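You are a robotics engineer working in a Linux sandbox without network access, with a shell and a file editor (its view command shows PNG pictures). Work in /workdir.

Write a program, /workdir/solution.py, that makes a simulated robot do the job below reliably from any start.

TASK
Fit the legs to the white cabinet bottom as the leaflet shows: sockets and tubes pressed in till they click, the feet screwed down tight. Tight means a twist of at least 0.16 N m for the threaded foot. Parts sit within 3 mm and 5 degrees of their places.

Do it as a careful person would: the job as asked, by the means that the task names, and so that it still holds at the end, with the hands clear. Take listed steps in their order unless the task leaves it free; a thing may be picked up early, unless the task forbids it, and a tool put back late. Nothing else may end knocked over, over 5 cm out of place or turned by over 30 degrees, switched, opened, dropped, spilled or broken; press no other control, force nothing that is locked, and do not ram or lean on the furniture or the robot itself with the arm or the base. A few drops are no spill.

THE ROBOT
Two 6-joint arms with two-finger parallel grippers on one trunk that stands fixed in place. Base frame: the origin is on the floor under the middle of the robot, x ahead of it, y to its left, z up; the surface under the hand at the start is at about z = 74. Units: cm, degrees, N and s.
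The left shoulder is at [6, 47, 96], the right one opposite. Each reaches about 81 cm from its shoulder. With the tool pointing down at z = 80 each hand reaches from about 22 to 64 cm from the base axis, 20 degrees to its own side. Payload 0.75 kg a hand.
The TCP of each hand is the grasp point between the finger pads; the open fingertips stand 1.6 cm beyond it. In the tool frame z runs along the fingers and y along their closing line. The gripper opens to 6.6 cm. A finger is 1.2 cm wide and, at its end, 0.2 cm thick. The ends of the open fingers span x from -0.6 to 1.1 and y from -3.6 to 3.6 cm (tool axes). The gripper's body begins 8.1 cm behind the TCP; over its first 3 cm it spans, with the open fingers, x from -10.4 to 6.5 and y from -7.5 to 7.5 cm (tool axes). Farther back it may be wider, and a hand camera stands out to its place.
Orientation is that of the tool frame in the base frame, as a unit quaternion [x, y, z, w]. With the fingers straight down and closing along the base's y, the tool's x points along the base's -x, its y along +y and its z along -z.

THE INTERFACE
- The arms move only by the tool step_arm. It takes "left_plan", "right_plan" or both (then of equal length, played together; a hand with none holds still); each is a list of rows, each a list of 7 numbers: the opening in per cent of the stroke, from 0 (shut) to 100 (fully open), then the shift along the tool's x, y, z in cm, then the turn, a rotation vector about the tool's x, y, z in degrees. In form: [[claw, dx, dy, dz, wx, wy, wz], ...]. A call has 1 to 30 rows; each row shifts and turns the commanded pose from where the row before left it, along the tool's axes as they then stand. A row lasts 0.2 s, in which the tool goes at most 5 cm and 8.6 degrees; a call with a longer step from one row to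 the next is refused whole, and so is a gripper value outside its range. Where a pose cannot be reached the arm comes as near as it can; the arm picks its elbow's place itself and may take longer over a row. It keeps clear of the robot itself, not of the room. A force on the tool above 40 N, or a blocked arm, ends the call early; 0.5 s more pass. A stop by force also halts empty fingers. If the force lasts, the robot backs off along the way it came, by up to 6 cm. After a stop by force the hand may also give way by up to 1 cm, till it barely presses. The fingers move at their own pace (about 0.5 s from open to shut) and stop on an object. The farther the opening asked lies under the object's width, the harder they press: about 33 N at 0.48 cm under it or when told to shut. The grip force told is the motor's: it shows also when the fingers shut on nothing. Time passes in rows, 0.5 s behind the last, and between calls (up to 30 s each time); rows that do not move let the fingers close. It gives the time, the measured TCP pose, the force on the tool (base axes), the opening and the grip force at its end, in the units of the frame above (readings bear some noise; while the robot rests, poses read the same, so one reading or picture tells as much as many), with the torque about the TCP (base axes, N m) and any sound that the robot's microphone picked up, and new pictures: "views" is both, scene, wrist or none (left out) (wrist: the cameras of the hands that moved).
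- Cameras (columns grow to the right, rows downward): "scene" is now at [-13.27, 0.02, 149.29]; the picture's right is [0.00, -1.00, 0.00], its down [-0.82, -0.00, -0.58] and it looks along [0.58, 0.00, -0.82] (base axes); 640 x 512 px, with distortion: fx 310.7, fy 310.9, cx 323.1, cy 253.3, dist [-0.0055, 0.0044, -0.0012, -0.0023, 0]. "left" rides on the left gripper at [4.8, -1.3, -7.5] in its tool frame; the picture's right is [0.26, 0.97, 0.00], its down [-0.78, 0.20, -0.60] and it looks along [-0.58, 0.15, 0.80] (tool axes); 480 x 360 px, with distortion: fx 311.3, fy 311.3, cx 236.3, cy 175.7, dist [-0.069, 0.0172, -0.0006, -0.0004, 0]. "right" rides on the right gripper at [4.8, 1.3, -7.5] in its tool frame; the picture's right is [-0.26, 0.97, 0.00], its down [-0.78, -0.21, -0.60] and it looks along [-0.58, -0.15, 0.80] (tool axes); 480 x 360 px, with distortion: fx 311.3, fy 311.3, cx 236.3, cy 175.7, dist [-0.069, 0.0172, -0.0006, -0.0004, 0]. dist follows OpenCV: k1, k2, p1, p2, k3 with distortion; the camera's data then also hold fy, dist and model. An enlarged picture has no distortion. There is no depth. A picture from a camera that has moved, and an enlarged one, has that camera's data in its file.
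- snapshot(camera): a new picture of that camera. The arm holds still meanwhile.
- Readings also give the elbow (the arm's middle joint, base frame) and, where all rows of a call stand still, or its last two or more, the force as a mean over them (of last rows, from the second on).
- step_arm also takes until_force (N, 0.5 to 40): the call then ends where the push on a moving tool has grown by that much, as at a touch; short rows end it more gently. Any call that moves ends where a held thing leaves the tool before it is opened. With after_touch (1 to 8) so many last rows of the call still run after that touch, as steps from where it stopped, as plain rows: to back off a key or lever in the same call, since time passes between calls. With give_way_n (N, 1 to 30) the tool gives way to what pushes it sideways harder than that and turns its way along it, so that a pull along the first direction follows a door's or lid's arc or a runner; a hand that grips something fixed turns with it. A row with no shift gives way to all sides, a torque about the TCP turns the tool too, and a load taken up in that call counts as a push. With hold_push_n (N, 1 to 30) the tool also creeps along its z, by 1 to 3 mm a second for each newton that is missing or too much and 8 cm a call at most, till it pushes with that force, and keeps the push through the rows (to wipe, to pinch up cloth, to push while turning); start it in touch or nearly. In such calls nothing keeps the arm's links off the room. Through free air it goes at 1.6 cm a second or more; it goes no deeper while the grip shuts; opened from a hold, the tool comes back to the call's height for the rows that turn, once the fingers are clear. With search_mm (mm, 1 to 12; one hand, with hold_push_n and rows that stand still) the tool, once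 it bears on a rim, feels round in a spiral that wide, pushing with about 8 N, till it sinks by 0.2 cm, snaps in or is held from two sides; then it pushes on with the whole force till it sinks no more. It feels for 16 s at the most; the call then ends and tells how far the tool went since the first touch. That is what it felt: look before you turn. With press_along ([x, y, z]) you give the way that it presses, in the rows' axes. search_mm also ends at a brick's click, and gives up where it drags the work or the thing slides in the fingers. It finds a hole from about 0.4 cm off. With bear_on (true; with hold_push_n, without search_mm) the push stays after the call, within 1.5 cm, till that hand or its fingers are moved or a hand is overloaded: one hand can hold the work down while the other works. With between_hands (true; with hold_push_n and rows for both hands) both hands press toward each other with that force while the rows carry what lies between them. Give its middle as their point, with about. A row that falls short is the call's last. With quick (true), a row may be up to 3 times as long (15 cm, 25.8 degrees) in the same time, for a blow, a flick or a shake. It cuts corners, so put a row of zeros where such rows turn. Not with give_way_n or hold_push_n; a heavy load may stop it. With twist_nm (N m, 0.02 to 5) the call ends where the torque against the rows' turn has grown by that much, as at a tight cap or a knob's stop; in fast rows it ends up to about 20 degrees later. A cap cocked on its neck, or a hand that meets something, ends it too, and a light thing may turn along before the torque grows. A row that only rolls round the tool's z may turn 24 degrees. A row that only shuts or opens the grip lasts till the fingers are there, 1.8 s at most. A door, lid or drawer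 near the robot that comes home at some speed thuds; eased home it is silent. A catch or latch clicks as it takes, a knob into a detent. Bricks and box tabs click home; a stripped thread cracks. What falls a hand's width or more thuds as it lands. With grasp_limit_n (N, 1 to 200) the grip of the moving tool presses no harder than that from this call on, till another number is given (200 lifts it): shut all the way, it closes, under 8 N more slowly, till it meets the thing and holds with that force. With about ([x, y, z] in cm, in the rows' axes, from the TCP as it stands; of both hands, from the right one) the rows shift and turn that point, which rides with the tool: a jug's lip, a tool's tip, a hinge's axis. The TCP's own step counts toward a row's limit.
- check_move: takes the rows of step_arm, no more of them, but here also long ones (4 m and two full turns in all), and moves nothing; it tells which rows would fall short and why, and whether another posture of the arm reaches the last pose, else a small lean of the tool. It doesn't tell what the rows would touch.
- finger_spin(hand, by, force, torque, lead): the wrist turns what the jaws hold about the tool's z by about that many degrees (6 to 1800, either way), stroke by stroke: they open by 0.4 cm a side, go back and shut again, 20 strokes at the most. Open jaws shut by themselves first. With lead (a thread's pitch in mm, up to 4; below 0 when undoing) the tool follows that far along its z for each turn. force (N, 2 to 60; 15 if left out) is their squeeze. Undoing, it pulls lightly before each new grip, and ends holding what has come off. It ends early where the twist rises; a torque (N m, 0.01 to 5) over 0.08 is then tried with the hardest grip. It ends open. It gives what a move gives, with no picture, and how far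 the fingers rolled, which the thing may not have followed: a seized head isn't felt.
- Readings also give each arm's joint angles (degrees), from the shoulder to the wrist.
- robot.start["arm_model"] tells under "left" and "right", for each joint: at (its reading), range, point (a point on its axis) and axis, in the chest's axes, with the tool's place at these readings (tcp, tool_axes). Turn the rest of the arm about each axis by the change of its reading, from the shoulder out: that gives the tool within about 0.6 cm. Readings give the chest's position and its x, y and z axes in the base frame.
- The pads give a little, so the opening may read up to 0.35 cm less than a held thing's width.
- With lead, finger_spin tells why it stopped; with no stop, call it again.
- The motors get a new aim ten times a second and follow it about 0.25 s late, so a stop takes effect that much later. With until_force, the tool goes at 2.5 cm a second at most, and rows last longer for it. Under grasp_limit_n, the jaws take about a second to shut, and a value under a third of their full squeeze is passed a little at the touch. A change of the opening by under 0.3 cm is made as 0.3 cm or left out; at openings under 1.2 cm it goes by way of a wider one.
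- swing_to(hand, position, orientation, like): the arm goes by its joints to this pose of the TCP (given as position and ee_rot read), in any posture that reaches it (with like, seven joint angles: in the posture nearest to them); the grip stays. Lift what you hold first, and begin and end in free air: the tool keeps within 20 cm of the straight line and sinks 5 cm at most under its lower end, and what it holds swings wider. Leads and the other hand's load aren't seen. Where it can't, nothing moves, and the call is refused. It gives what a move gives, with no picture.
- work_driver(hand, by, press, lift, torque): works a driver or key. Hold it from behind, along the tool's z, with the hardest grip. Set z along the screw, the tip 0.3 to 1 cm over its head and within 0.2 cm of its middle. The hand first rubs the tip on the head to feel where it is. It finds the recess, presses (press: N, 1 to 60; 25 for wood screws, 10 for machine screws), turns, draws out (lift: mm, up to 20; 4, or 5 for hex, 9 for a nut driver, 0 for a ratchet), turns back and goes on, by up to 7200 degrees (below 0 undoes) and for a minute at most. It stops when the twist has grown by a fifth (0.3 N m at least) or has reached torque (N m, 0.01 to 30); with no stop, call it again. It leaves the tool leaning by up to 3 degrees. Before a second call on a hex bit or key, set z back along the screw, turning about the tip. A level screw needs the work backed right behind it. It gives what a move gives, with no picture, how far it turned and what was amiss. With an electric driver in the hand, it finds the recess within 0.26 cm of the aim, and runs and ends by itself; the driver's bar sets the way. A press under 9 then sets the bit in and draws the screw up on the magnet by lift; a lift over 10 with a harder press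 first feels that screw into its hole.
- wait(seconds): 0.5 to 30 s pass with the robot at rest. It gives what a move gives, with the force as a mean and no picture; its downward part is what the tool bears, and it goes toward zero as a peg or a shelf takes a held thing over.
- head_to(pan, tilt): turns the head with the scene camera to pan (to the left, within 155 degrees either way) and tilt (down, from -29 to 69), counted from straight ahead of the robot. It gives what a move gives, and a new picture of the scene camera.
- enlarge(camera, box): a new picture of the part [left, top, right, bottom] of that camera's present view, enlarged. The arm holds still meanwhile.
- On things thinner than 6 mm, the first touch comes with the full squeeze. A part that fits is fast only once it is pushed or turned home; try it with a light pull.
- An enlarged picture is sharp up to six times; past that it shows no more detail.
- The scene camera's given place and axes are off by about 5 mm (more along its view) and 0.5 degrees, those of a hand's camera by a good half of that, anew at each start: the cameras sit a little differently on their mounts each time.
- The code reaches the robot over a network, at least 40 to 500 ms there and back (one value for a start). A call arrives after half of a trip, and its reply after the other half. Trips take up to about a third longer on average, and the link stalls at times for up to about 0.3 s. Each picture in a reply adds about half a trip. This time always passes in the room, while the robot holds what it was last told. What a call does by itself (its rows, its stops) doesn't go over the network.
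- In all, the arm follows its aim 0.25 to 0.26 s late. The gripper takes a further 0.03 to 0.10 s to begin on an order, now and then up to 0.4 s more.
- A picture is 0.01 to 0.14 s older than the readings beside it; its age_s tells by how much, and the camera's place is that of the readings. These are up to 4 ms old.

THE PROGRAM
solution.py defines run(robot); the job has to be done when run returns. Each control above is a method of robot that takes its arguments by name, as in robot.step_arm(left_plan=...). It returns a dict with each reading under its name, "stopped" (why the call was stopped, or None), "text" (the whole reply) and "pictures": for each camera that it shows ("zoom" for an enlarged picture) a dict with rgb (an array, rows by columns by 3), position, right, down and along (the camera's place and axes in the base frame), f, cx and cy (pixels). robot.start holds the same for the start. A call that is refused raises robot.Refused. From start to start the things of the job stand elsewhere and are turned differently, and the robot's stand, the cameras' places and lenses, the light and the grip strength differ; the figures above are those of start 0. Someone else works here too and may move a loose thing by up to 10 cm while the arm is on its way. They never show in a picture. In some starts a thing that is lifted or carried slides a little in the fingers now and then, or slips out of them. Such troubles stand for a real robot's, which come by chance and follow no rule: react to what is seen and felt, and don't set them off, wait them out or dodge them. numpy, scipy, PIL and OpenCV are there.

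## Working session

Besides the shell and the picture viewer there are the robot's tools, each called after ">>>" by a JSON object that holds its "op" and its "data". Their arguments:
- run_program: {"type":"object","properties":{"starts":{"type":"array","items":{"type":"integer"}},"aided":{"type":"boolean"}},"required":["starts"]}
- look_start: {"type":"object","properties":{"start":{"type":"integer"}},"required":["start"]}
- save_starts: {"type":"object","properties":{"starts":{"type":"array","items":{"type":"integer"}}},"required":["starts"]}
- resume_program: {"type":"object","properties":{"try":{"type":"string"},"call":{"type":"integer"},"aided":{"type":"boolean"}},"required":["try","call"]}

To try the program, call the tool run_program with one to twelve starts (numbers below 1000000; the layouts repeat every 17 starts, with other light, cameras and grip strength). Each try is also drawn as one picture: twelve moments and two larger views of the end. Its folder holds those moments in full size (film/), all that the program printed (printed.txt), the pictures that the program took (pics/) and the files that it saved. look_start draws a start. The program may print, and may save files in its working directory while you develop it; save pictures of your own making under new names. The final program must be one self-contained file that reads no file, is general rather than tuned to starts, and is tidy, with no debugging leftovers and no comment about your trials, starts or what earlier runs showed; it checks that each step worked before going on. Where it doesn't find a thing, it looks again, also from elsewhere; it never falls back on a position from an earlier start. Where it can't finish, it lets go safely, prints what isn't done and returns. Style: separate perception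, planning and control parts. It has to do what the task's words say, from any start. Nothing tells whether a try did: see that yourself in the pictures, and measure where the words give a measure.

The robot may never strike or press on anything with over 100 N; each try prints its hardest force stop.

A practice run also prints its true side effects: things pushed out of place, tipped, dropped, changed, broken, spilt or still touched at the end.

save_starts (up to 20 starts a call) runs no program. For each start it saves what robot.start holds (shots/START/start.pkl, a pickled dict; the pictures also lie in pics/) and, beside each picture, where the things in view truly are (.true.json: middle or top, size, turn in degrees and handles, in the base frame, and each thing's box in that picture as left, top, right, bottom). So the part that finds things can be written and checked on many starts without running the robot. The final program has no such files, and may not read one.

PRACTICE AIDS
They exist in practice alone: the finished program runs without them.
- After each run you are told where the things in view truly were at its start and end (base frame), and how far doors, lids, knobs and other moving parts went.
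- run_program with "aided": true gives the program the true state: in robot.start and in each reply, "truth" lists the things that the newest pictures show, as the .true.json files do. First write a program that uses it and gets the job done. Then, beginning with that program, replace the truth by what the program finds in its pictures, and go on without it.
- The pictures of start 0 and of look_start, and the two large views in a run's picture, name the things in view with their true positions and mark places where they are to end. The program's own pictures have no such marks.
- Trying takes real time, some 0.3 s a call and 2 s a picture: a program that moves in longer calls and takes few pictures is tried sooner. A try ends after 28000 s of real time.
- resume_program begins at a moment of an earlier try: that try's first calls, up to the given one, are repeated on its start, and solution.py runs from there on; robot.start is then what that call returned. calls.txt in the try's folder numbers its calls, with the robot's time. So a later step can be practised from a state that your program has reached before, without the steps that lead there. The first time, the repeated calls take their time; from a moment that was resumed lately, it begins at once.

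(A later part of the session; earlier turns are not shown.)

View /workdir/runs/033_start118/film.png

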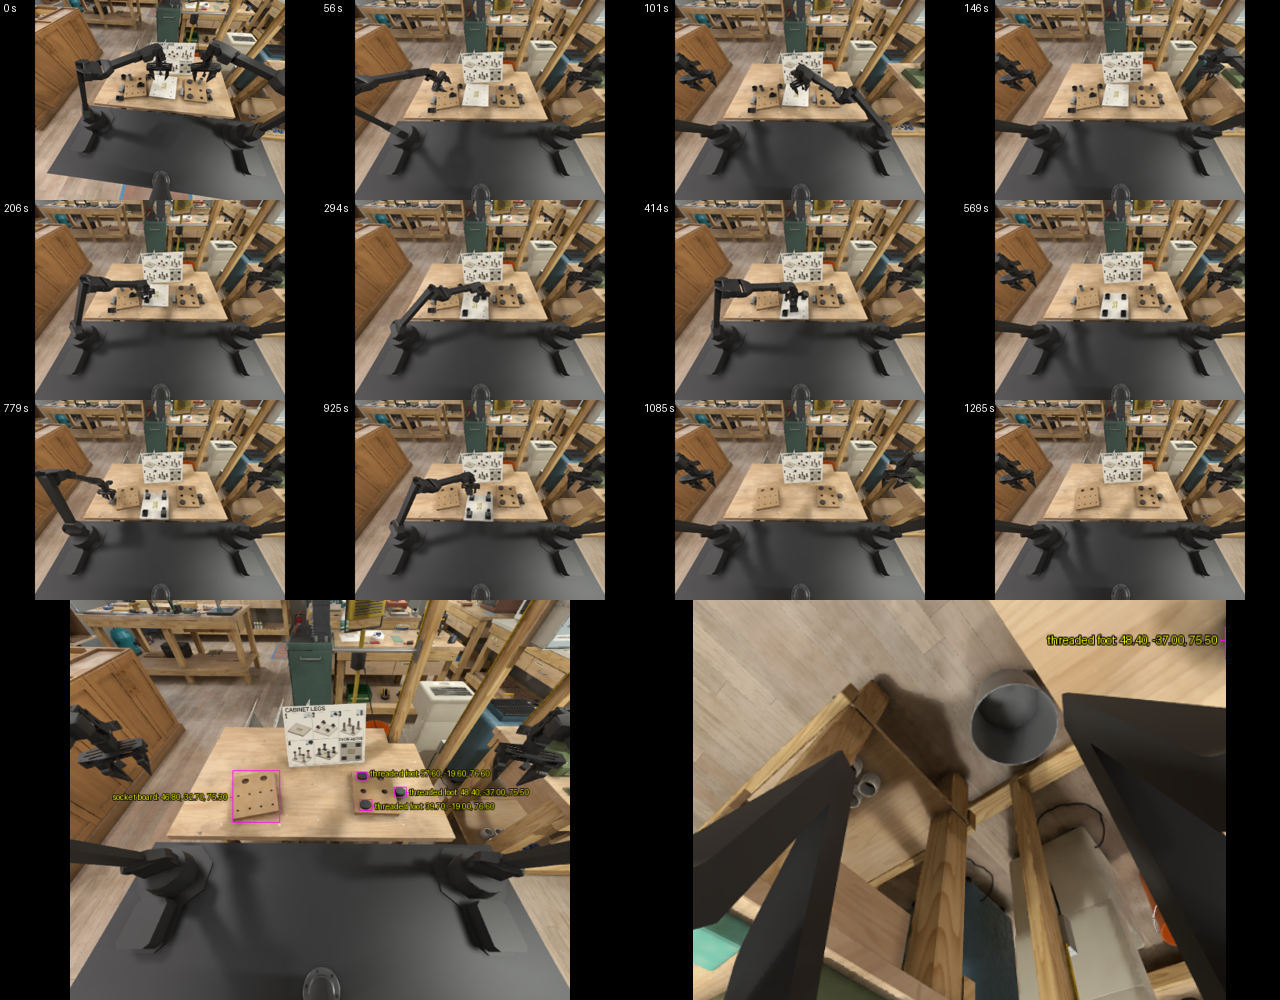

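```bash
cd /workdir; cat src/40_plan.py
```

```text
# ======================================================================================
# Planning
# ======================================================================================

AZIMUTHS = np.arange(0, 360, 15)
PITCHES = np.array([0] + [sign * pitch for pitch in (10, 20, 30, 45, 60, 75, 90, 105, 120, 135) for sign in (-1, 1)])
BACK_OFF = 5.5          # from a grasp, along the fingers
LIFT = 3.5
HOVER = 2.5             # over a site, while the camera looks at it
CAGE = 3.3              # the opening with which the fingertips roll a lying tube
SWEEP_STEP = 5          # degrees between the tool poses of a screwing stroke
STAGE_COST = 7.0
ROLL_COST = 3.0

# Points round the panel's rim, as balls without a radius.
RIM = np.array([(*(a + t * np.subtract(b, a)), 0) for a, b in outline(14, 12, -0.6) for t in np.arange(0, 1, 0.04)])


def pinch(height, azimuth, pitch):
    """The tool's pose, in a part's frame, when it holds the part at this height on its axis."""
    return shift(0, 0, height) @ turn("z", azimuth) @ turn("y", 180 - np.asarray(pitch)) @ shift(-PINCH)


def backed(tool, distance=BACK_OFF):
    return tool @ shift(0, 0, -distance)


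def lean(tool):
    return angle(tool[..., :3, 2], -UP)


def aligned(T, thing):
    """The pose T, turned about its axis as the part is now, so far as the part's shape allows."""
    M = inverse(T) @ thing.pose
    about = np.degrees(np.arctan2(M[1, 0] - M[0, 1], M[0, 0] + M[1, 1]))
    return T @ turn("z", about if thing.kind.round else 180 * round(about / 180))


def openings(kind):
    return min(kind.width + 1.8, STROKE), kind.width + 0.8


def crowding(gap):
    return np.where(gap > -0.35, excess(-gap, -0.55, 0.24), np.inf)


def strain(arm, tools):
    """How ill each of these tool poses suits the arm; infinite where it is out of reach."""
    q = arm.cal.joints(tools)
    bend = q[..., 2] - arm.kin.crook
    inside = np.all((q > arm.kin.low + 5) & (q < arm.kin.high - (5, 1.5, 5, 8, 4, 5)), -1)
    cost = excess(-bend, -38, 15) + excess(-q[..., 4], -38, 13) + excess(np.abs(q[..., 3]), 20, 55)
    gap = room(tools, np.vstack([BODY, (0, 0, 0, 4)]), ROBOT, -np.inf, within=1.5)
    cost = cost + excess(np.abs(q[..., 5]), 150, 20) + excess(-gap, -1.5, 1.0)
    return np.where(inside & (bend > 14) & (q[..., 4] > 14) & (gap > 0), cost, np.inf)


def blindness(arm, tools, point):
    """The cost of this point's lying beyond the top of the hand camera's picture."""
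    seen = apply(inverse(tools @ arm.cal.mount()), [point])[..., 0, :]
    above = np.degrees(np.arctan2(-seen[..., 1], seen[..., 2]))
    return np.where(above < 46, excess(above, 32, 5), np.inf)


@cache
def grasps(kind):
    """The ways to pinch a kind of part, by height, pitch and azimuth, and how poor each is."""
    tools = np.array([pinch(height, AZIMUTHS, PITCHES[:, None]) for height in kind.holds])
    others = [Thing(Shape(kind.shape.solids[1:]), np.eye(4))]
    gap = np.minimum(room(tools, hand_balls(kind.width), others, -np.inf) + 0.3,
                     room(tools, BODY, [part(kind, np.eye(4))], -np.inf))
    shallow = 1.2 * np.arange(len(kind.holds))[:, None, None]
    view = angle(apply(tools, [LENS])[..., 0, :] - kind.middle, UP)
    end_on = excess(-view, -kind.oblique, 7).clip(max=3.5)
    return tools, np.where(gap > 0.3, crowding(gap), np.inf) + shallow + end_on + (PITCHES[:, None] / 55) ** 2


@dataclass(eq=False)
class Target:
    """A pose in which to leave a part, the turns about its axis that do as well, and the cost of what remains."""
    pose: np.ndarray
    turns: np.ndarray
    site: tuple = None
    remainder: float = 0.0


@dataclass
class Pick:
    """A grasp of a part, which may first have to be rolled aside."""
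    cost: float
    arm: object
    thing: Thing
    roll: np.ndarray
    grasp: np.ndarray
    opening: float

    @property
    def tool(self):
        return shift(self.roll) @ self.thing.pose @ self.grasp


@dataclass
class Place:
    cost: float
    target: Target
    pose: np.ndarray
    opening: float


@dataclass
class Route:
    """The first pick of a part, where it may be left, and for each arm and grasp the cost of going on."""
    pick: Pick
    targets: list
    onward: dict


class Planner:
    """Chooses hands, grasps, places and ways."""

    def __init__(self, world, arms):
        self.world, self.arms = world, arms
        self.failed = []        # tool poses at which something did not work

    # ---- grasping and placing

    def handling(self, tools, kind, things, lift=LIFT, wanted=True):
        """For each arm, the cost of having the hand at each of these poses round a part; and the best opening."""
        costs = {arm: np.full(tools.shape[:-2], np.inf) for arm in self.arms}
        some = wanted & (lean(tools) < 85)
        for arm, cost in costs.items():
            T = tools[some]
            cost[some] = strain(arm, T) + 0.2 * (strain(arm, backed(T)) + strain(arm, shift(0, 0, lift) @ T))
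        some = np.isfinite(np.min(list(costs.values()), axis=0))
        crowd, opening = np.full((2,) + some.shape, np.inf), np.array(openings(kind))
        for k in (0, 1):
            way = np.array([backed(tools[some], d) for d in (0, 2, BACK_OFF)])
            crowd[k][some] = crowding(room(way, hand_balls(opening[k]), things, within=0.6).min(0)) + 1.5 * k
            some &= crowd[0] > 1.5
        grazing = angle(tools[..., :3, :3] @ (-0.55, 0, 0.83), -UP)
        common = crowd.min(0) + (lean(tools) / 45) ** 2 + excess(grazing, 45, 22)
        return {arm: cost + common for arm, cost in costs.items()}, opening[crowd.argmin(0)]

    def leaving(self, tools, kind, target, things, wanted=True, lift=LIFT):
        """The same, for leaving a part at a target."""
        if target.site is None:
            return self.handling(tools, kind, things, lift, wanted)
        costs, opening = self.handling(tools, kind, things, lift + kind.entry, wanted & (lean(tools) < kind.slant))
        extra = 8 * (lean(tools) / kind.slant) ** 2 + self.distrust(tools)
        site = target.pose[:3, 3] - (kind.seat + kind.entry) * UP
        return {arm: cost + extra + blindness(arm, tools, site) for arm, cost in costs.items()}, opening

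    def distrust(self, tools):
        """The cost of being like a tool pose at which something did not work."""
        return sum(8 * np.exp(-(length(tools[..., :3, 3] - tool[:3, 3]) / 3) ** 2 - (turning(tool, tools) / 25) ** 2)
                   for tool in self.failed)

    def eased(self, thing, things):
        """How far to roll a lying tube from what flanks it, so that the fingers get round it."""
        if thing.kind is not TUBE or abs(thing.tilt - 90) > 10:
            return np.zeros(3)
        steps = np.arange(-2, 2.1, 0.25)
        rolls = steps[:, None] * unit(np.cross(thing.pose[:3, 2], UP))
        axis = apply(thing.pose, np.linspace(0.3, 7.7, 8)[:, None] * UP) + rolls[:, None]
        gaps = np.min([t.distance(axis) for t in things] + [self.world.table.inside(axis) - 2], axis=(0, 2))
        return rolls[np.argmax(gaps.clip(max=3.2) - 0.1 * np.abs(steps))]

    def best_pick(self, parts, onward, near=None):
        """The cheapest grasp of one of these parts; with `near`, one that is little turned from that tool pose."""
        picks = []
        for thing in parts:
            grips, own = grasps(thing.kind)
            things = self.world.things(thing)
            eased = self.eased(thing, things)
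            for roll in [0 * eased] + [eased] * bool(eased.any()):
                tools = shift(roll) @ thing.pose @ grips
                wanted = np.isfinite(own + np.min(list(onward.values()), axis=0))
                costs, opening = self.handling(tools, thing.kind, things, wanted=wanted)
                extra = own + self.distrust(tools) + ROLL_COST * roll.any()
                extra = extra + (0 if near is None else turning(near, tools) / 25)
                for arm in onward:
                    cost = costs[arm] + extra + onward[arm]
                    k = np.unravel_index(np.argmin(cost), cost.shape)
                    picks.append(Pick(cost[k], arm, thing, roll, grips[k], opening[k]))
        return min(picks, key=lambda pick: pick.cost)

    def straddle(self, arm, tube):
        """The tool's pose with its fingertips on the shoulders of a lying tube."""
        tools = shift(tube.middle) @ turn("z", heading(tube.pose[:3, 2]) + np.array([[0], [180]]))
        tools = (tools @ turn("y", np.arange(130, 231, 10)) @ shift(-PINCH)).reshape(-1, 4, 4)
        tools[:, 2, 3] += tube.middle[2] + 0.85 - apply(tools, hand_balls(CAGE)[:, :3])[..., 2].min(1)
        gaps = room(shift(0, 0, 0.4) @ tools, hand_balls(CAGE), self.world.things(tube))
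        cost = strain(arm, tools) + crowding(gaps) + (lean(tools) / 30) ** 2 + turning(arm.tool, tools) / 90
        return tools[np.argmin(cost)] if np.isfinite(cost.min()) else None

    def spots(self, kind, parts, count):
        """Free level places, on the table or the panel, on which to set one of these parts down.
        A foot may be the last part, and must not lie in the panel's way home."""
        world = self.world
        grid = np.array([(x, y, TABLE) for x in np.arange(24, 62, 2.0) for y in np.arange(-44, 45, 2.0)])
        grid[world.panel.covers(grid, -4), 2] += PANEL_THICKNESS
        others = [t for t in world.things(*parts[:len(parts) == 1]) if t is not world.panel]
        panels = [world.panel.toward(world.home, share) for share in ((0, 0.5, 1) if kind is FOOT else (0,))]
        gap = np.min([t.distance(grid + UP) for t in others] + [world.table.inside(grid) - 2]
                     + [length(grid - apply(world.panel.pose, (*site, 0))) - 2.5 for site in SITES]
                     + [np.where(grid[:, 2] > TABLE, 9, panel.distance(grid + UP)) for panel in panels], axis=0)
        reach = np.array([length((grid - arm.kin.shoulder)[:, :2]) for arm in self.arms])
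        cost = np.where(gap > 4.5, excess(reach.max(0), 50, 8) + excess(-gap, -8, 2.5), np.inf)
        found = []
        while len(found) < count and np.isfinite(cost.min()):
            found.append(grid[np.argmin(cost)])
            cost = cost + 30 * np.exp(-(length(grid - found[-1]) / 8) ** 2)
            cost[np.all(grid == found[-1], 1)] = np.inf
        return found

    def stages(self, kind, parts, lying):
        """Targets at which to set a part down for a new grasp."""
        attitudes = [turn("z", yaw) @ turn("x", kind.lying) for yaw in range(0, 360, 30)] if lying else [np.eye(4)]
        turns = AZIMUTHS if kind.round or not lying else np.array([0, 180])
        found = []
        for spot in self.spots(kind, parts, 4 if lying else 8):
            for attitude in attitudes:
                T = kind.at(spot, attitude).pose
                found.append(Target(shift(0, 0, spot[2] - part(kind, T).corners[:, 2].min()) @ T, turns))
        return found

    def site_target(self, kind, site):
        return Target(self.world.seat(site, kind), AZIMUTHS if kind.round else np.array([0, 180]), site)

    def route(self, parts, site=None):
        """How to begin to bring one of these parts to this site, or else out of the way."""
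        kind, things = parts[0].kind, self.world.things(*parts)
        grips, own = grasps(kind)
        onward, targets = {arm: np.full(own.shape, np.inf) for arm in self.arms}, []
        for stops in range(3):
            fresh = self.stages(kind, parts, lying=stops == 2) if stops else [self.site_target(kind, site)][:bool(site)]
            before = dict(onward)
            for target in fresh:
                costs = self.leaving(target.pose @ grips, kind, target, things, np.isfinite(own))[0]
                if stops and site:
                    target.remainder = STAGE_COST + min((costs[arm] + own + before[arm]).min() for arm in self.arms)
                for arm, cost in costs.items():
                    turned = np.min([np.roll(cost, -int(a) // 15, -1) for a in target.turns], axis=0)
                    onward[arm] = np.minimum(onward[arm], turned + target.remainder)
            targets += [target for target in fresh if np.isfinite(target.remainder)]
            pick = self.best_pick(parts, onward)
            if pick.cost < (stops + 1) * (STAGE_COST + 3):
                break
        return Route(pick, targets, onward)

    def best_place(self, arm, kind, held, targets):
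        """Where the arm is to leave the part that lies so in its hand."""
        places = [Place(np.inf, None, None, STROKE)]
        for target in targets:
            poses = target.pose @ turn("z", np.arange(0, 360, 5) if len(target.turns) > 2 else target.turns)
            tools = poses @ inverse(held)
            costs, opening = self.leaving(tools, kind, target, self.world.things(), lift=HOVER)
            cost = costs[arm] + target.remainder + np.nan_to_num(np.abs(arm.cal.joints(tools) - arm.q)[:, 5]) / 400
            k = np.argmin(cost)
            places.append(Place(cost[k], target, poses[k], opening[k]))
        return min(places, key=lambda place: place.cost)

    def top_hold(self, kind, site):
        """The most upright grasp of the part that stands at this site."""
        thing, (grips, own) = part(kind, self.world.seat(site, kind)), grasps(kind)
        others = [t for t in self.world.things() if t.kind is not kind or length(t.middle - thing.middle) > 2]
        tools = thing.pose @ grips
        costs, opening = self.leaving(tools, kind, self.site_target(kind, site), others)
        costs = {arm: cost + own for arm, cost in costs.items()}
        arm = min(self.arms, key=lambda arm: costs[arm].min())
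        k = np.unravel_index(np.argmin(costs[arm]), own.shape)
        return Pick(costs[arm][k], arm, thing, np.zeros(3), grips[k], opening[k])

    def strokes(self, foot):
        """The arm and the longest clockwise sweep of tool poses, in the foot's frame, for screwing it down."""
        azimuths, best = np.arange(720, 0, -SWEEP_STEP), (-np.inf, None, None)
        things = self.world.things()
        for arm, pitch in itertools.product(self.arms, (0, -8, 8, -16, 16, -25, 25, -35, 35)):
            tools = pinch(FOOT.holds[0], azimuths, pitch)
            poses = foot @ tools
            cost = strain(arm, poses) + 0.1 * strain(arm, shift(0, 0, 2) @ poses)
            cost += crowding(room(poses, hand_balls(STROKE), things))
            good = np.isfinite(cost) & (np.abs(np.diff(arm.cal.joints(poses), axis=0, prepend=np.nan)).max(1) < 25)
            for first, last in np.flatnonzero(np.diff(np.r_[0, good, 0])).reshape(-1, 2):
                merit = min(SWEEP_STEP * (last - first), 300) / 25 - abs(pitch) / 4 - np.median(cost[first:last])
                if last - first > 8 and merit > best[0]:
                    spare = max(last - first - 61, 0) // 2
                    best = (merit, arm, tools[first + spare:last - spare])
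        return best[1:]

    # ---- ways through the air

    @staticmethod
    def raised(arm, q, height):
        """Postures that take the tool up to this height, drawing it in where the arm is too short."""
        T = arm.cal.tool(q)
        path = [q]
        for rise in np.arange(1.5, height - T[2, 3] + 1.5, 1.5):
            wrist = T[:3, 3] - arm.kin.hand * T[:3, 2] + rise * UP - arm.kin.shoulder
            span = max(length(wrist - rise * UP), 57.0)
            inward = max(length(wrist[:2]) - np.sqrt(span ** 2 - wrist[2] ** 2), 0)
            step = arm.cal.joints(shift(*(-inward * unit(wrist[:2])), rise) @ T)
            if not (np.abs(step - path[-1]).max() < 25 and 10 < step[4] < arm.kin.high[4] - 2):
                step = path[-1] - (0, 1.8, 0, 0, 0, 0)
            path.append(step)
        return path

    def way(self, arm, goal, balls):
        """The lowest way to this posture on which the hand and its load keep clear: up, across and down."""
        things, best = self.world.things() + ROBOT, (-np.inf, None)
        for height in (0, 84, 87, 90, 93, 96, 100, 105, 110):
            up, down = self.raised(arm, arm.q, height), self.raised(arm, goal, height)[::-1]
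            across = np.linspace(up[-1], down[0], int(np.abs(up[-1] - down[0]).max() / 2) + 2)
            tools = arm.cal.tool(np.vstack([up, across, down]))
            gaps = room(tools, balls, things)
            travel = np.r_[0, np.cumsum(length(np.diff(apply(tools, balls[::9, :3]), axis=0)).max(1))]
            wanted = np.minimum(gaps[0] + 0.2 * travel, gaps[-1] + 0.2 * (travel[-1] - travel)).clip(max=2.6)
            margin = (gaps - wanted).min()
            if margin > best[0]:
                best = (margin, [leg[1:] for leg in (up, across, down) if len(leg) > 1])
            if margin > -0.3:
                break
        return best[1]

    def beside(self, arm, tool):
        """The tool pose drawn back from where the camera looks, so that the load does not hide what is under it."""
        balls = np.vstack([hand_balls(arm.gap), np.c_[arm.load.corners, np.zeros(len(arm.load.corners))]])
        away = unit((tool @ arm.cal.mount() - tool @ arm.load.pose)[:3, 3] * (1, 1, 0))
        for distance in (3.0, 2.0, 1.0):
            shifted = shift(-distance * away) @ tool
            if strain(arm, shifted) < strain(arm, tool) + 4 and room(shifted, balls, self.world.things()) > 1.2:
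                return shifted
        return tool

    def aside(self, arm):
        """A posture over the table in which the arm does not hide the panel from the scene camera."""
        spot = np.array([38.0, np.sign(arm.kin.shoulder[1]) * 38, 97.0])
        return np.r_[arm.cal.joints(shift(spot) @ turn("y", 180))[:5], arm.q[5]]

    def outlooks(self, arm, point, height):
        """Tool poses at this height from which the hand's camera looks at the point, the most upright first."""
        found = []
        for (about_x, about_y), yaw in itertools.product(
                ((0, 0), (0, -8), (0, 18), (22, 12), (-22, 12), (0, 36)), range(0, 360, 30)):
            tool = shift(0, 0, height) @ turn("z", yaw) @ turn("y", 180 + about_y) @ turn("x", about_x)
            eye, ray = (tool @ arm.cal.mount())[:3, [3, 2]].T
            tool = shift(point - eye + ray * (eye[2] - point[2]) / ray[2]) @ tool
            if strain(arm, tool) < 2.5 and room(tool, hand_balls(STROKE), self.world.things(), within=7) > 6:
                found.append(tool)
        return found

    def patrol(self, arm):
        """Postures in which the hand's camera looks, as steeply as may be, over this arm's side of the table."""
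        side, postures = np.sign(arm.kin.shoulder[1]), []
        for x, y in ((38, 5), (60, 5), (60, 28), (60, 50), (38, 50), (38, 28)):
            tools = self.outlooks(arm, np.array([x, side * y, TABLE]), 98)
            if tools:
                steepest = min(tools, key=lambda T: lean(T @ arm.cal.mount()) + 5 * strain(arm, T))
                postures.append(arm.cal.joints(steepest))
        return postures

    def viewpoints(self, arm, count):
        """Postures, as unlike as may be, in which the hand's camera looks at the panel or the nearer board."""
        world = self.world
        slabs = [world.panel] + sorted(world.boards, key=lambda b: length(b.middle - arm.kin.shoulder))[:1]
        postures = arm.cal.joints(np.array([tool for s in slabs for tool in self.outlooks(arm, s.middle, 95)]))
        chosen = [postures[0]]
        while len(chosen) < count:
            apart = length((postures[:, None] - chosen) / (20, 25, 35, 20, 25, 90)).min(1)
            chosen.append(postures[np.argmax(apart)])
        return chosen[:1] + sorted(chosen[1:], key=lambda q: q[5] * np.sign(-chosen[0][5]))

    # ---- the panel's place

    def reach(self, panel, site):
        point = apply(panel, (*site, 0))
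        return np.array([length((point - arm.kin.shoulder)[..., :2]) for arm in self.arms])

    def rim_gaps(self, poses):
        """Each thing beside the panel, with how far the panel's rim is from it now and in these poses."""
        world, poses = self.world, np.array([self.world.panel.pose, *poses])
        for thing in world.boards + world.leaflet + world.beside():
            gaps = room(poses, RIM, [thing], -np.inf)
            yield thing, gaps[0], gaps[1:]

    def clear_places(self, poses, margin):
        """Those poses of the panel that leave this margin to the loose parts, and a little to all else."""
        clear = [gaps > min(now, margin if thing.kind else 1.0) - 0.25 for thing, now, gaps in self.rim_gaps(poses)]
        return [T for k, T in enumerate(poses) if all(row[k] for row in clear)]

    def can_slide(self, arm, tool, goal):
        """Whether the hand that holds the panel with this tool pose can slide it straight to that pose."""
        world = self.world
        way = np.array([world.panel.toward(goal, share).pose for share in np.linspace(0, 1, 12)])
        tools = way @ inverse(world.panel.pose) @ tool
        return (np.isfinite(strain(arm, tools)).all()
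                and all(gaps.min() > min(now, 1.0) - 0.25 for _, now, gaps in self.rim_gaps(way))
                and room(tools[1:], hand_balls(STROKE), world.boards + world.leaflet + world.beside()).min() > 0.5)

    def working_places(self, pressing=None):
        """Poses of the panel, the best first, in which its sites are in easy reach and there is room round the
        loose parts, above all round the nearest of the pressing kind. Sites that are yet to be pressed on
        stay well over the table."""
        world, options = self.world, []
        margin, unfinished = 3 if world.missing(TUBE) else 1, [s for s in SITES if FOOT not in world.legs[s]]
        middles = np.reshape([p.middle for p in world.beside()], (-1, 3))
        nearest = min((p for p in world.beside() if p.kind is pressing), default=None,
                      key=lambda p: world.panel.distance(p.middle))
        weights = np.array([8 if p is nearest else 1 for p in world.beside()])
        for d in itertools.product(np.arange(6, -17, -1.0), np.arange(-9, 10, 1.5), (0, -8, 8)):
            end = world.panel.moved(level(d))
            reaches = np.array([self.reach(end.pose, site) for site in unfinished])
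            sites = apply(end.pose, [(*site, 0) for site in SITES])
            if world.table.inside(sites).min() > margin and sites[:, 0].min() > 25:
                options.append((excess(reaches.min(1), 51, 3).sum() + 0.3 * excess(reaches.max(1), 55, 6).sum()
                                + excess(-sites[:, 0], -31, 3).sum() + weights @ excess(-end.distance(middles), -6.5, 3)
                                + 0.08 * length(np.array(d[:2])) + 0.1 * abs(d[2]), d, end.pose))
        return self.clear_places([T for _, _, T in sorted(options)], 1.0 if pressing else 2.5)

    def home_places(self):
        """Poses of the panel near its first place, the best first."""
        misses = itertools.product(np.arange(-3, 1.1, 0.5), np.arange(-3, 3.1, 0.5), (0, -5, 5, -10, 10))
        misses = sorted(misses, key=lambda m: np.hypot(m[0] + 1, m[1]) + 0.15 * abs(m[2]))
        return self.clear_places([nudge(self.world.home, level(m)) for m in misses], 2.5)

    def unscrews(self, site):
        """Whether sliding the panel home by the foot at this site would tend to undo the foot."""
        panel = self.world.panel
        lever = panel.middle - apply(panel.pose, (*site, 0))
        return np.cross(lever, unit(self.world.home[:3, 3] - panel.middle))[2] > 3

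    def cramped(self, thing):
        """Whether the part lies so near the panel that the fingers barely get round it."""
        if thing not in self.world.beside() or self.world.panel.distance(thing.middle) > 5:
            return False
        pick = self.best_pick([thing], dict.fromkeys(self.arms, 0.0))
        return np.isinf(pick.cost) or pick.opening < openings(thing.kind)[0]

    def last_foot(self):
        """The site and the foot that are best left till the panel is back home."""
        return self.easiest_at_home(tuple(self.world.open_sites(FOOT)), tuple(self.world.loose(FOOT)))

    @cache
    def easiest_at_home(self, sites, feet):
        world, options = self.world, []
        for site in sites:
            legs = {other: KINDS[:2] if other == site else KINDS for other in SITES}
            later = Planner(replace(world, panel=Thing(PANEL, shift(-1, 0, 0) @ world.home), legs=legs), self.arms)
            pick = later.route(feet, site).pick
            options.append((min(pick.cost, 60) + excess(self.reach(world.home, site).min(), 50, 2.5), site, pick.thing))
        return min(options, key=lambda option: option[0])[1:]
```

```bash
cd /workdir; cat src/70_job.py
```

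```text
# ======================================================================================
# Control: the job
# ======================================================================================


class Job:
    """Decides what is to be done next, and keeps count of what is done."""

    def __init__(self, robot):
        self.robot = robot
        self.arms = [Arm(robot, name) for name in ("left", "right")]
        self.eyes = Eyes(robot)
        self.world = self.planner = self.fitter = None

    def attempt(self, step, *arguments):
        """Whether the step went through without a setback."""
        try:
            step(*arguments)
        except (Setback, self.robot.Refused) as why:
            print(why)
            setback()  #DEV
            return False
        return True

    # ---- getting ready

    def prepare(self):
        """Finds the things and calibrates the arms; False if that does not work."""
        for arm in self.arms:
            arm.follow([PARKED], pace=1.3)
            arm.anchor()
        self.world = self.eyes.first_look()
        if self.world is None:
            return False
        self.planner = Planner(self.world, self.arms)
        self.fitter = Fitter(self.eyes, self.planner)
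        return all(any(self.attempt(self.calibrate, arm) for _ in range(4)) for arm in self.arms)

    def calibrate(self, arm):
        before = self.world.slabs
        arm.cal.forget()
        for q in self.planner.viewpoints(arm, 9):
            self.fitter.travel(arm, q)
            self.eyes.calibrate(arm)
        self.fitter.park(arm)
        self.eyes.survey()
        say(arm.name, "cal", arm.cal.x)  #DEV
        if any(length(a.middle - b.middle) > 0.3 for a, b in zip(before, self.world.slabs)):
            raise Setback(f"things were moved while the {arm.name} hand looked round")
        if len(arm.cal.views) < 6:
            raise Setback(f"the {arm.name} hand saw too little")

    # ---- bringing parts

    def stands_in(self, site, kind):
        """Whether a closer look shows such a part in this open site; it is then the pending one."""
        if self.fitter.look_into(site, kind):
            self.world.pending = site
        return self.world.pending is not None

    def search(self, kind):
        """Looks for a part that the scene camera does not show: in the open sites, then all over the table."""
        world = self.world
        if any(self.stands_in(site, kind) or world.loose(kind) for site in world.open_sites(kind)):
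            return
        self.eyes.doubted.clear()
        for arm in self.arms:
            self.clear_hands()
            for q in self.planner.patrol(arm):
                self.fitter.travel(arm, q, STROKE)
                self.eyes.scan(arm)
                if world.loose(kind):
                    self.clear_hands()
                    return self.bring(kind)
        raise Setback(f"no loose {kind.name} is seen")

    def next_site(self, kind):
        """The far sites come first, so that no leg stands in the way; but the very first is a near one."""
        world, sites = self.world, self.world.open_sites(kind)
        if kind is SOCKET and len(sites) == len(SITES):
            return min(sites, key=lambda site: self.planner.route(world.loose(kind), site).pick.cost
                       + self.planner.reach(world.panel.pose, site).min() / 5)
        if kind is FOOT and len(sites) > 1:
            sites.remove(self.planner.last_foot()[0])
        return max(sites, key=lambda site: self.planner.reach(world.panel.pose, site).min())

    def urgent(self, kind):
        """The loose parts that would be harder to get at later."""
        world = self.world
        if kind is TUBE:
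            return [p for p in world.loose(kind) if world.panel.distance(p.middle) < 6]
        if kind is FOOT and world.missing(kind) > 1 and world.loose(kind):
            last = self.planner.last_foot()[1]
            return [p for p in world.loose(kind) if p is not last]
        return []

    def next_route(self, kind, site):
        """What lies on the site comes first, then what was set down for a new grasp, then what is urgent."""
        world, planner = self.world, self.planner
        in_the_way = world.near(site, 5.5)[:1]
        if in_the_way:
            return planner.route(in_the_way, site if in_the_way[0].kind is kind else None)
        staged = [p for p in world.loose(kind) if world.staged and length(p.middle - world.staged.middle) < 2]
        for parts in (staged, self.urgent(kind)):
            if parts and (route := planner.route(parts, site)).pick.cost < 45:
                return route
        return planner.route(world.loose(kind), site)

    def bring(self, kind):
        """Takes one part one step nearer to its place."""
        world, fitter = self.world, self.fitter
        site = self.next_site(kind)
        if any(p.kind is kind and (p.tilt < 10 or p in world.perched()) for p in world.near(site, 1.5)):
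            if self.stands_in(site, kind) or not world.loose(kind):
                return
            self.clear_hands()
        route = self.next_route(kind, site)
        pick = route.pick
        say(f"{kind.name} at {pick.thing.middle} tilt {pick.thing.tilt:.0f} to {site} by {pick.arm.name} cost {pick.cost:.1f}")  #DEV
        if not np.isfinite(pick.cost):
            raise Setback(f"no {kind.name} can be brought to its place")
        arm = fitter.pick_up(route)
        place = self.planner.best_place(arm, arm.load.kind, arm.load.pose, route.targets)
        if place.target and place.target.site:
            place = fitter.sight_site(arm, place.target)
        if not np.isfinite(place.cost):
            raise Setback(f"the {kind.name} cannot be put in as it is held")
        say(f"   place {place.target.site or place.pose[:3, 3]} cost {place.cost:.1f}")  #DEV
        if place.target.site is None:
            return fitter.put_down(arm, place)
        for hand in self.arms:
            hand.clicked = False
        fitter.insert(arm, place)
        world.pending, arm.load = site, None
        slanted = lean(arm.tool) > max(25, lean(self.planner.top_hold(kind, site).tool) + 10)
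        if kind is FOOT or (slanted and not arm.clicked):
            fitter.let_go(arm, place.opening)
            self.fasten(kind)
        else:
            self.press_home(arm, place.opening)

    # ---- making them fast

    def note_fast(self):
        world = self.world
        kind = world.next_kind(world.pending)
        world.legs[world.pending].append(kind)
        world.pending = None
        print(f"{kind.name} {len(SITES) - world.missing(kind)} is fast")

    def press_home(self, arm, opening, seated=False):
        """Presses the pending part in. One that is seen to be seated and stands a full push needs no new click."""
        world, site = self.world, self.world.pending
        kind, tool = world.next_kind(site), arm.tool
        hardest = self.fitter.press(arm, site)
        if not (arm.clicked or (seated and hardest > 32)):
            self.planner.failed.append(tool)
            self.fitter.let_go(arm, opening)
            raise Setback(f"the {kind.name} did not click")
        self.note_fast()
        if kind is SOCKET and world.missing(kind) == len(SITES) - 1:
            self.fitter.slide_panel(arm, site, self.planner.working_places())
        self.fitter.let_go(arm, opening)

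    def fasten(self, kind):
        """Makes the pending part fast."""
        site = self.world.pending
        if kind is FOOT:
            self.fitter.screw(site)
            self.note_fast()
        else:
            pick = self.fitter.take_hold(site, kind)
            height = pick.thing.pose[2, 3] - self.world.seat(site, kind)[2, 3]
            self.press_home(pick.arm, pick.opening, seated=height < 0.1)

    def review(self):
        """After something was heard to come off: strikes out the parts that are no longer in their places."""
        self.world.pending = None
        for site, kinds in self.world.legs.items():
            while kinds and not self.fitter.look_into(site, kinds[-1]):
                print(f"a {kinds.pop().name} has come off")
                self.world.threaded.discard(site)
        for arm in self.arms:
            arm.popped = False

    def handles(self):
        """The parts by which the panel can be held, each with its site; feet only once all of them are on."""
        world = self.world
        return [(kinds[-1], site) for site, kinds in world.legs.items()
                if kinds and site != world.pending and not (FOOT in kinds and world.missing(FOOT))]

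    def shift_panel(self, find_places, *arguments):
        """Slides the panel to the best of the places that `find_places` tells, by the handle that gets it there.
        A foot that has served as the handle has to be tightened again."""
        world, planner, places = self.world, self.planner, find_places(*arguments)
        holds = [(planner.top_hold(kind, site), kind, site) for kind, site in self.handles()]
        holds.sort(key=lambda hold: hold[0].cost + 15 * (hold[1] is FOOT and planner.unscrews(hold[2])))
        ways = ((goal, kind, site) for goal in places for hold, kind, site in holds
                if np.isfinite(hold.cost) and planner.can_slide(hold.arm, hold.tool, goal))
        goal, kind, site = next(ways, (world.panel.pose, None, None))
        if world.panel.apart(goal) > NEAR_ENOUGH:
            pick = self.fitter.take_hold(site, kind)
            if kind is FOOT:
                world.legs[site].pop()
                world.pending = site
            self.fitter.slide_panel(pick.arm, site, places)
            self.fitter.let_go(pick.arm, pick.opening)

    # ---- the whole

    def clear_hand(self, arm):
        """Sets down what the hand holds, and takes it away from the table."""
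        if arm.load:
            kind = arm.load.kind
            stages = self.planner.stages(kind, [], False) + self.planner.stages(kind, [], True)
            place = self.planner.best_place(arm, kind, arm.load.pose, stages)
            if place.target:
                self.fitter.put_down(arm, place)
        if arm.opening == 0 and arm.gap > 1:
            self.fitter.let_go(arm, min(arm.gap + 1.5, STROKE))
        self.fitter.park(arm)

    def clear_hands(self):
        for arm in self.arms:
            any(self.attempt(self.clear_hand, arm) for _ in range(3))

    def choices(self, stuck):
        """The steps that may come next, in order of preference: each with its arguments and how often to try it."""
        world, planner = self.world, self.planner
        if any(arm.popped for arm in self.arms):
            yield (self.review,), 2
        kind = next((kind for kind in KINDS if world.missing(kind)), None)
        if self.handles() and world.missing(FOOT) > 1:
            next_parts = [] if world.pending else self.urgent(kind) or world.loose(kind)
            if stuck or (next_parts and all(map(planner.cramped, next_parts))):
                yield (self.shift_panel, planner.working_places, kind), 2
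            stretched = kind is FOOT and next_parts and planner.reach(world.panel.pose, self.next_site(kind)).min() > 60
            if stretched or world.astray(world.bench) > 3:
                yield (self.shift_panel, planner.working_places), 2
        elif self.handles() and world.astray(world.home) > (3 if kind else 4.2):
            yield (self.shift_panel, planner.home_places), 3
        if world.pending:
            yield (self.fasten, world.next_kind(world.pending)), 8
        elif kind:
            yield ((self.bring, kind), 16) if world.loose(kind) else ((self.search, kind), 3)

    def work(self):
        """Takes step after step, with a new look at the table after each, till nothing is left to try."""
        counts, setbacks = defaultdict(Counter), 0
        while True:
            tried = counts[len(self.world.fitted())]
            step = next((step for step, most in self.choices(setbacks > 2) if tried[step] < most), None)
            if step is None:
                return
            tried[step] += 1
            setbacks = 0 if self.attempt(*step) else setbacks + 1
            self.clear_hands()
            self.eyes.survey()


def run(robot):
    job = Job(robot)
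    if not job.prepare():
        print("not done: no part is fitted, since the cabinet bottom could not be made out")
        return
    job.work()
    world = job.world
    left = [f"{world.missing(kind)} x {kind.name} not fitted" for kind in KINDS if world.missing(kind)]
    if world.astray(world.home) > 5:
        left.append("the cabinet bottom is not back in its place")
    print("not done: " + ", ".join(left) if left else "all four legs are fitted")
```

```bash
cd /workdir; sed -n 505,537p runs/033_start118/calls.txt | cut -c1-260; cat show.py; cat x7.py; ls runs/033_start118/pics | sed -n '/^5[0-3]/p' | tr '\n' ' '; head -30 runs/033_start118/dev.txt
```

```text
505 971.4 s swing_to
506 972.3 s step_arm
507 973.7 s step_arm
508 974.6 s step_arm
509 975.7 s step_arm
510 976.6 s step_arm
511 978.5 s step_arm
512 980.5 s step_arm
513 982.4 s step_arm
514 983.8 s step_arm
515 989.5 s step_arm
516 990.6 s step_arm
517 991.6 s swing_to
518 992.5 s step_arm
519 995.2 s step_arm
520 998.4 s step_arm
521 1005.1 s step_arm
522 1009.8 s step_arm
523 1011.3 s step_arm
524 1018.1 s step_arm
525 1020.6 s step_arm
526 1021.5 s swing_to
527 1022.5 s step_arm
528 1024.2 s step_arm
529 1027.5 s step_arm
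530 1034.2 s step_arm
531 1037.6 s step_arm
532 1039.2 s step_arm
533 1046.0 s step_arm
534 1047.1 s step_arm
535 1048.0 s swing_to
536 1049.0 s step_arm
537 1054.7 s step_arm
from dev import *
ims=[]
for a in sys.argv[3:]:
    if ':' in a: R=Run(a)
    else: ims.append(R.show(int(a),float(sys.argv[2])))
mont(ims,'v/a.png',int(sys.argv[1]))
from dev import *
R=Run('32:102')
for n in range(574,593):
    name,kw,r=R.L[n]
    h='left' if 'left_plan' in kw or kw.get('hand')=='left' else 'right'
    print(n,name,h,len(kw.get(h+'_plan',[])),r.get('time'),r.get(h+'_position'),r.get(h+'_force'),r.get(h+'_finger_gap'),r.get(h+'_joint angles'))
503_left.json 503_left.png 515_zoom.json 515_zoom.png 516_zoom.json 516_zoom.png 517_zoom.json 517_zoom.png 520_left.json 520_left.png 526_left.json 526_left.png 529_left.json 529_left.png 532_left.json 532_left.png   10     40    view 0.88 miss [ 0.28 -0.73  0.07 -2.11  0.53  2.19]
  12     47    view 0.72 miss [-0.02 -0.09 -0.01  0.01 -0.13 -0.02]
  14     51    view 0.79 miss [ 0.08 -0.05 -0.07 -0.11  0.11 -0.11]
  16     57    view 0.84 miss [-0.01 -0.01 -0.    0.06 -0.07 -0.09]
  18     62    view 0.73 miss [-0.05 -0.13  0.09  0.36  0.06  0.04]
  20     67    view 0.71 miss [-0.15 -0.28  0.02  0.45 -0.25  0.05]
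  22     72    view 0.92 miss [ 0.07  0.05 -0.02 -0.18  0.14 -0.04]
  24     78    view 0.73 miss [ 0.09  0.04 -0.02 -0.01  0.1  -0.08]
  26     82    view 0.76 miss [-0.03  0.01  0.01 -0.06 -0.01  0.09]
  31     90    slab 1.84 moved [-0.  0.  0.  0.  0. -0.]
  31     90 left cal [ 0.03 -0.04 -0.19  1.44 -1.33  2.28  0.24 -0.11 -0.01  0.02  0.09 -0.07 -0.03  0.09 -0.07  0.06 -0.02]
  33    102    view 0.78 miss [ 0.79 -0.86  0.08 -2.82 -0.43  0.13]
  35    108    view 0.72 miss [ 0.25 -0.19  0.24  0.41  0.2   0.15]
  37    112    view 0.67 miss [-0.06  0.42 -0.13 -0.41  0.2   0.45]
  39    116    view 0.57 miss [ 0.14  0.29  0.01 -0.66 -0.13 -0.01]
  41    121    view 0.82 miss [ 0.07 -0.11 -0.02  0.08  0.15  0.24]
  43    126    view 0.59 miss [-0.11 -0.01 -0.01 -0.02  0.03 -0.12]
  45    129    view 0.64 miss [-0.03  0.13 -0.05 -0.07  0.09  0.03]
  47    133    view 0.69 miss [-0.12  0.09  0.36 -0.11 -0.44 -0.06]
  49    138    view 0.90 miss [ 0.08  0.07  0.02 -0.06  0.07  0.08]
  55    148    slab 1.84 moved [ 0. -0.  0.  0.  0.  0.]
  55    148 right cal [ 0.27 -0.19  0.26 -2.26  2.26 -0.36  0.85 -0.12  0.   -0.11  0.12  0.02 -0.1  -0.14 -0.31 -0.16  0.  ]
  55    148 socket at [58.41 47.55 75.96] tilt 0 to (9.0, -7.8) by left cost 0.0
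  58    160    part 0.74 at [58.43 47.61 75.97] tilt 0 off [0.02 0.06 0.01]
  58    160    pick cost 0.0 lean 0 roll [0. 0. 0.] opening 6.0
  60    165    at grasp [-0.01 -0.14  0.09 -0.22 -0.07  0.17] F [4.4 0.  2.6]
  63    169    held 0.71 gap 3.96 moved [-0.05  0.02  0.   -0.54  0.42  0.41]
  67    177    held 0.69 gap 3.96 moved [ 0.1  -0.04  0.5   2.88  6.35 -0.63]
  67    177    panel 0.89 moved [ 0.   -0.01  0.   -0.   -0.    0.07]
  67    177    place (9.0, -7.8) cost 0.4
```

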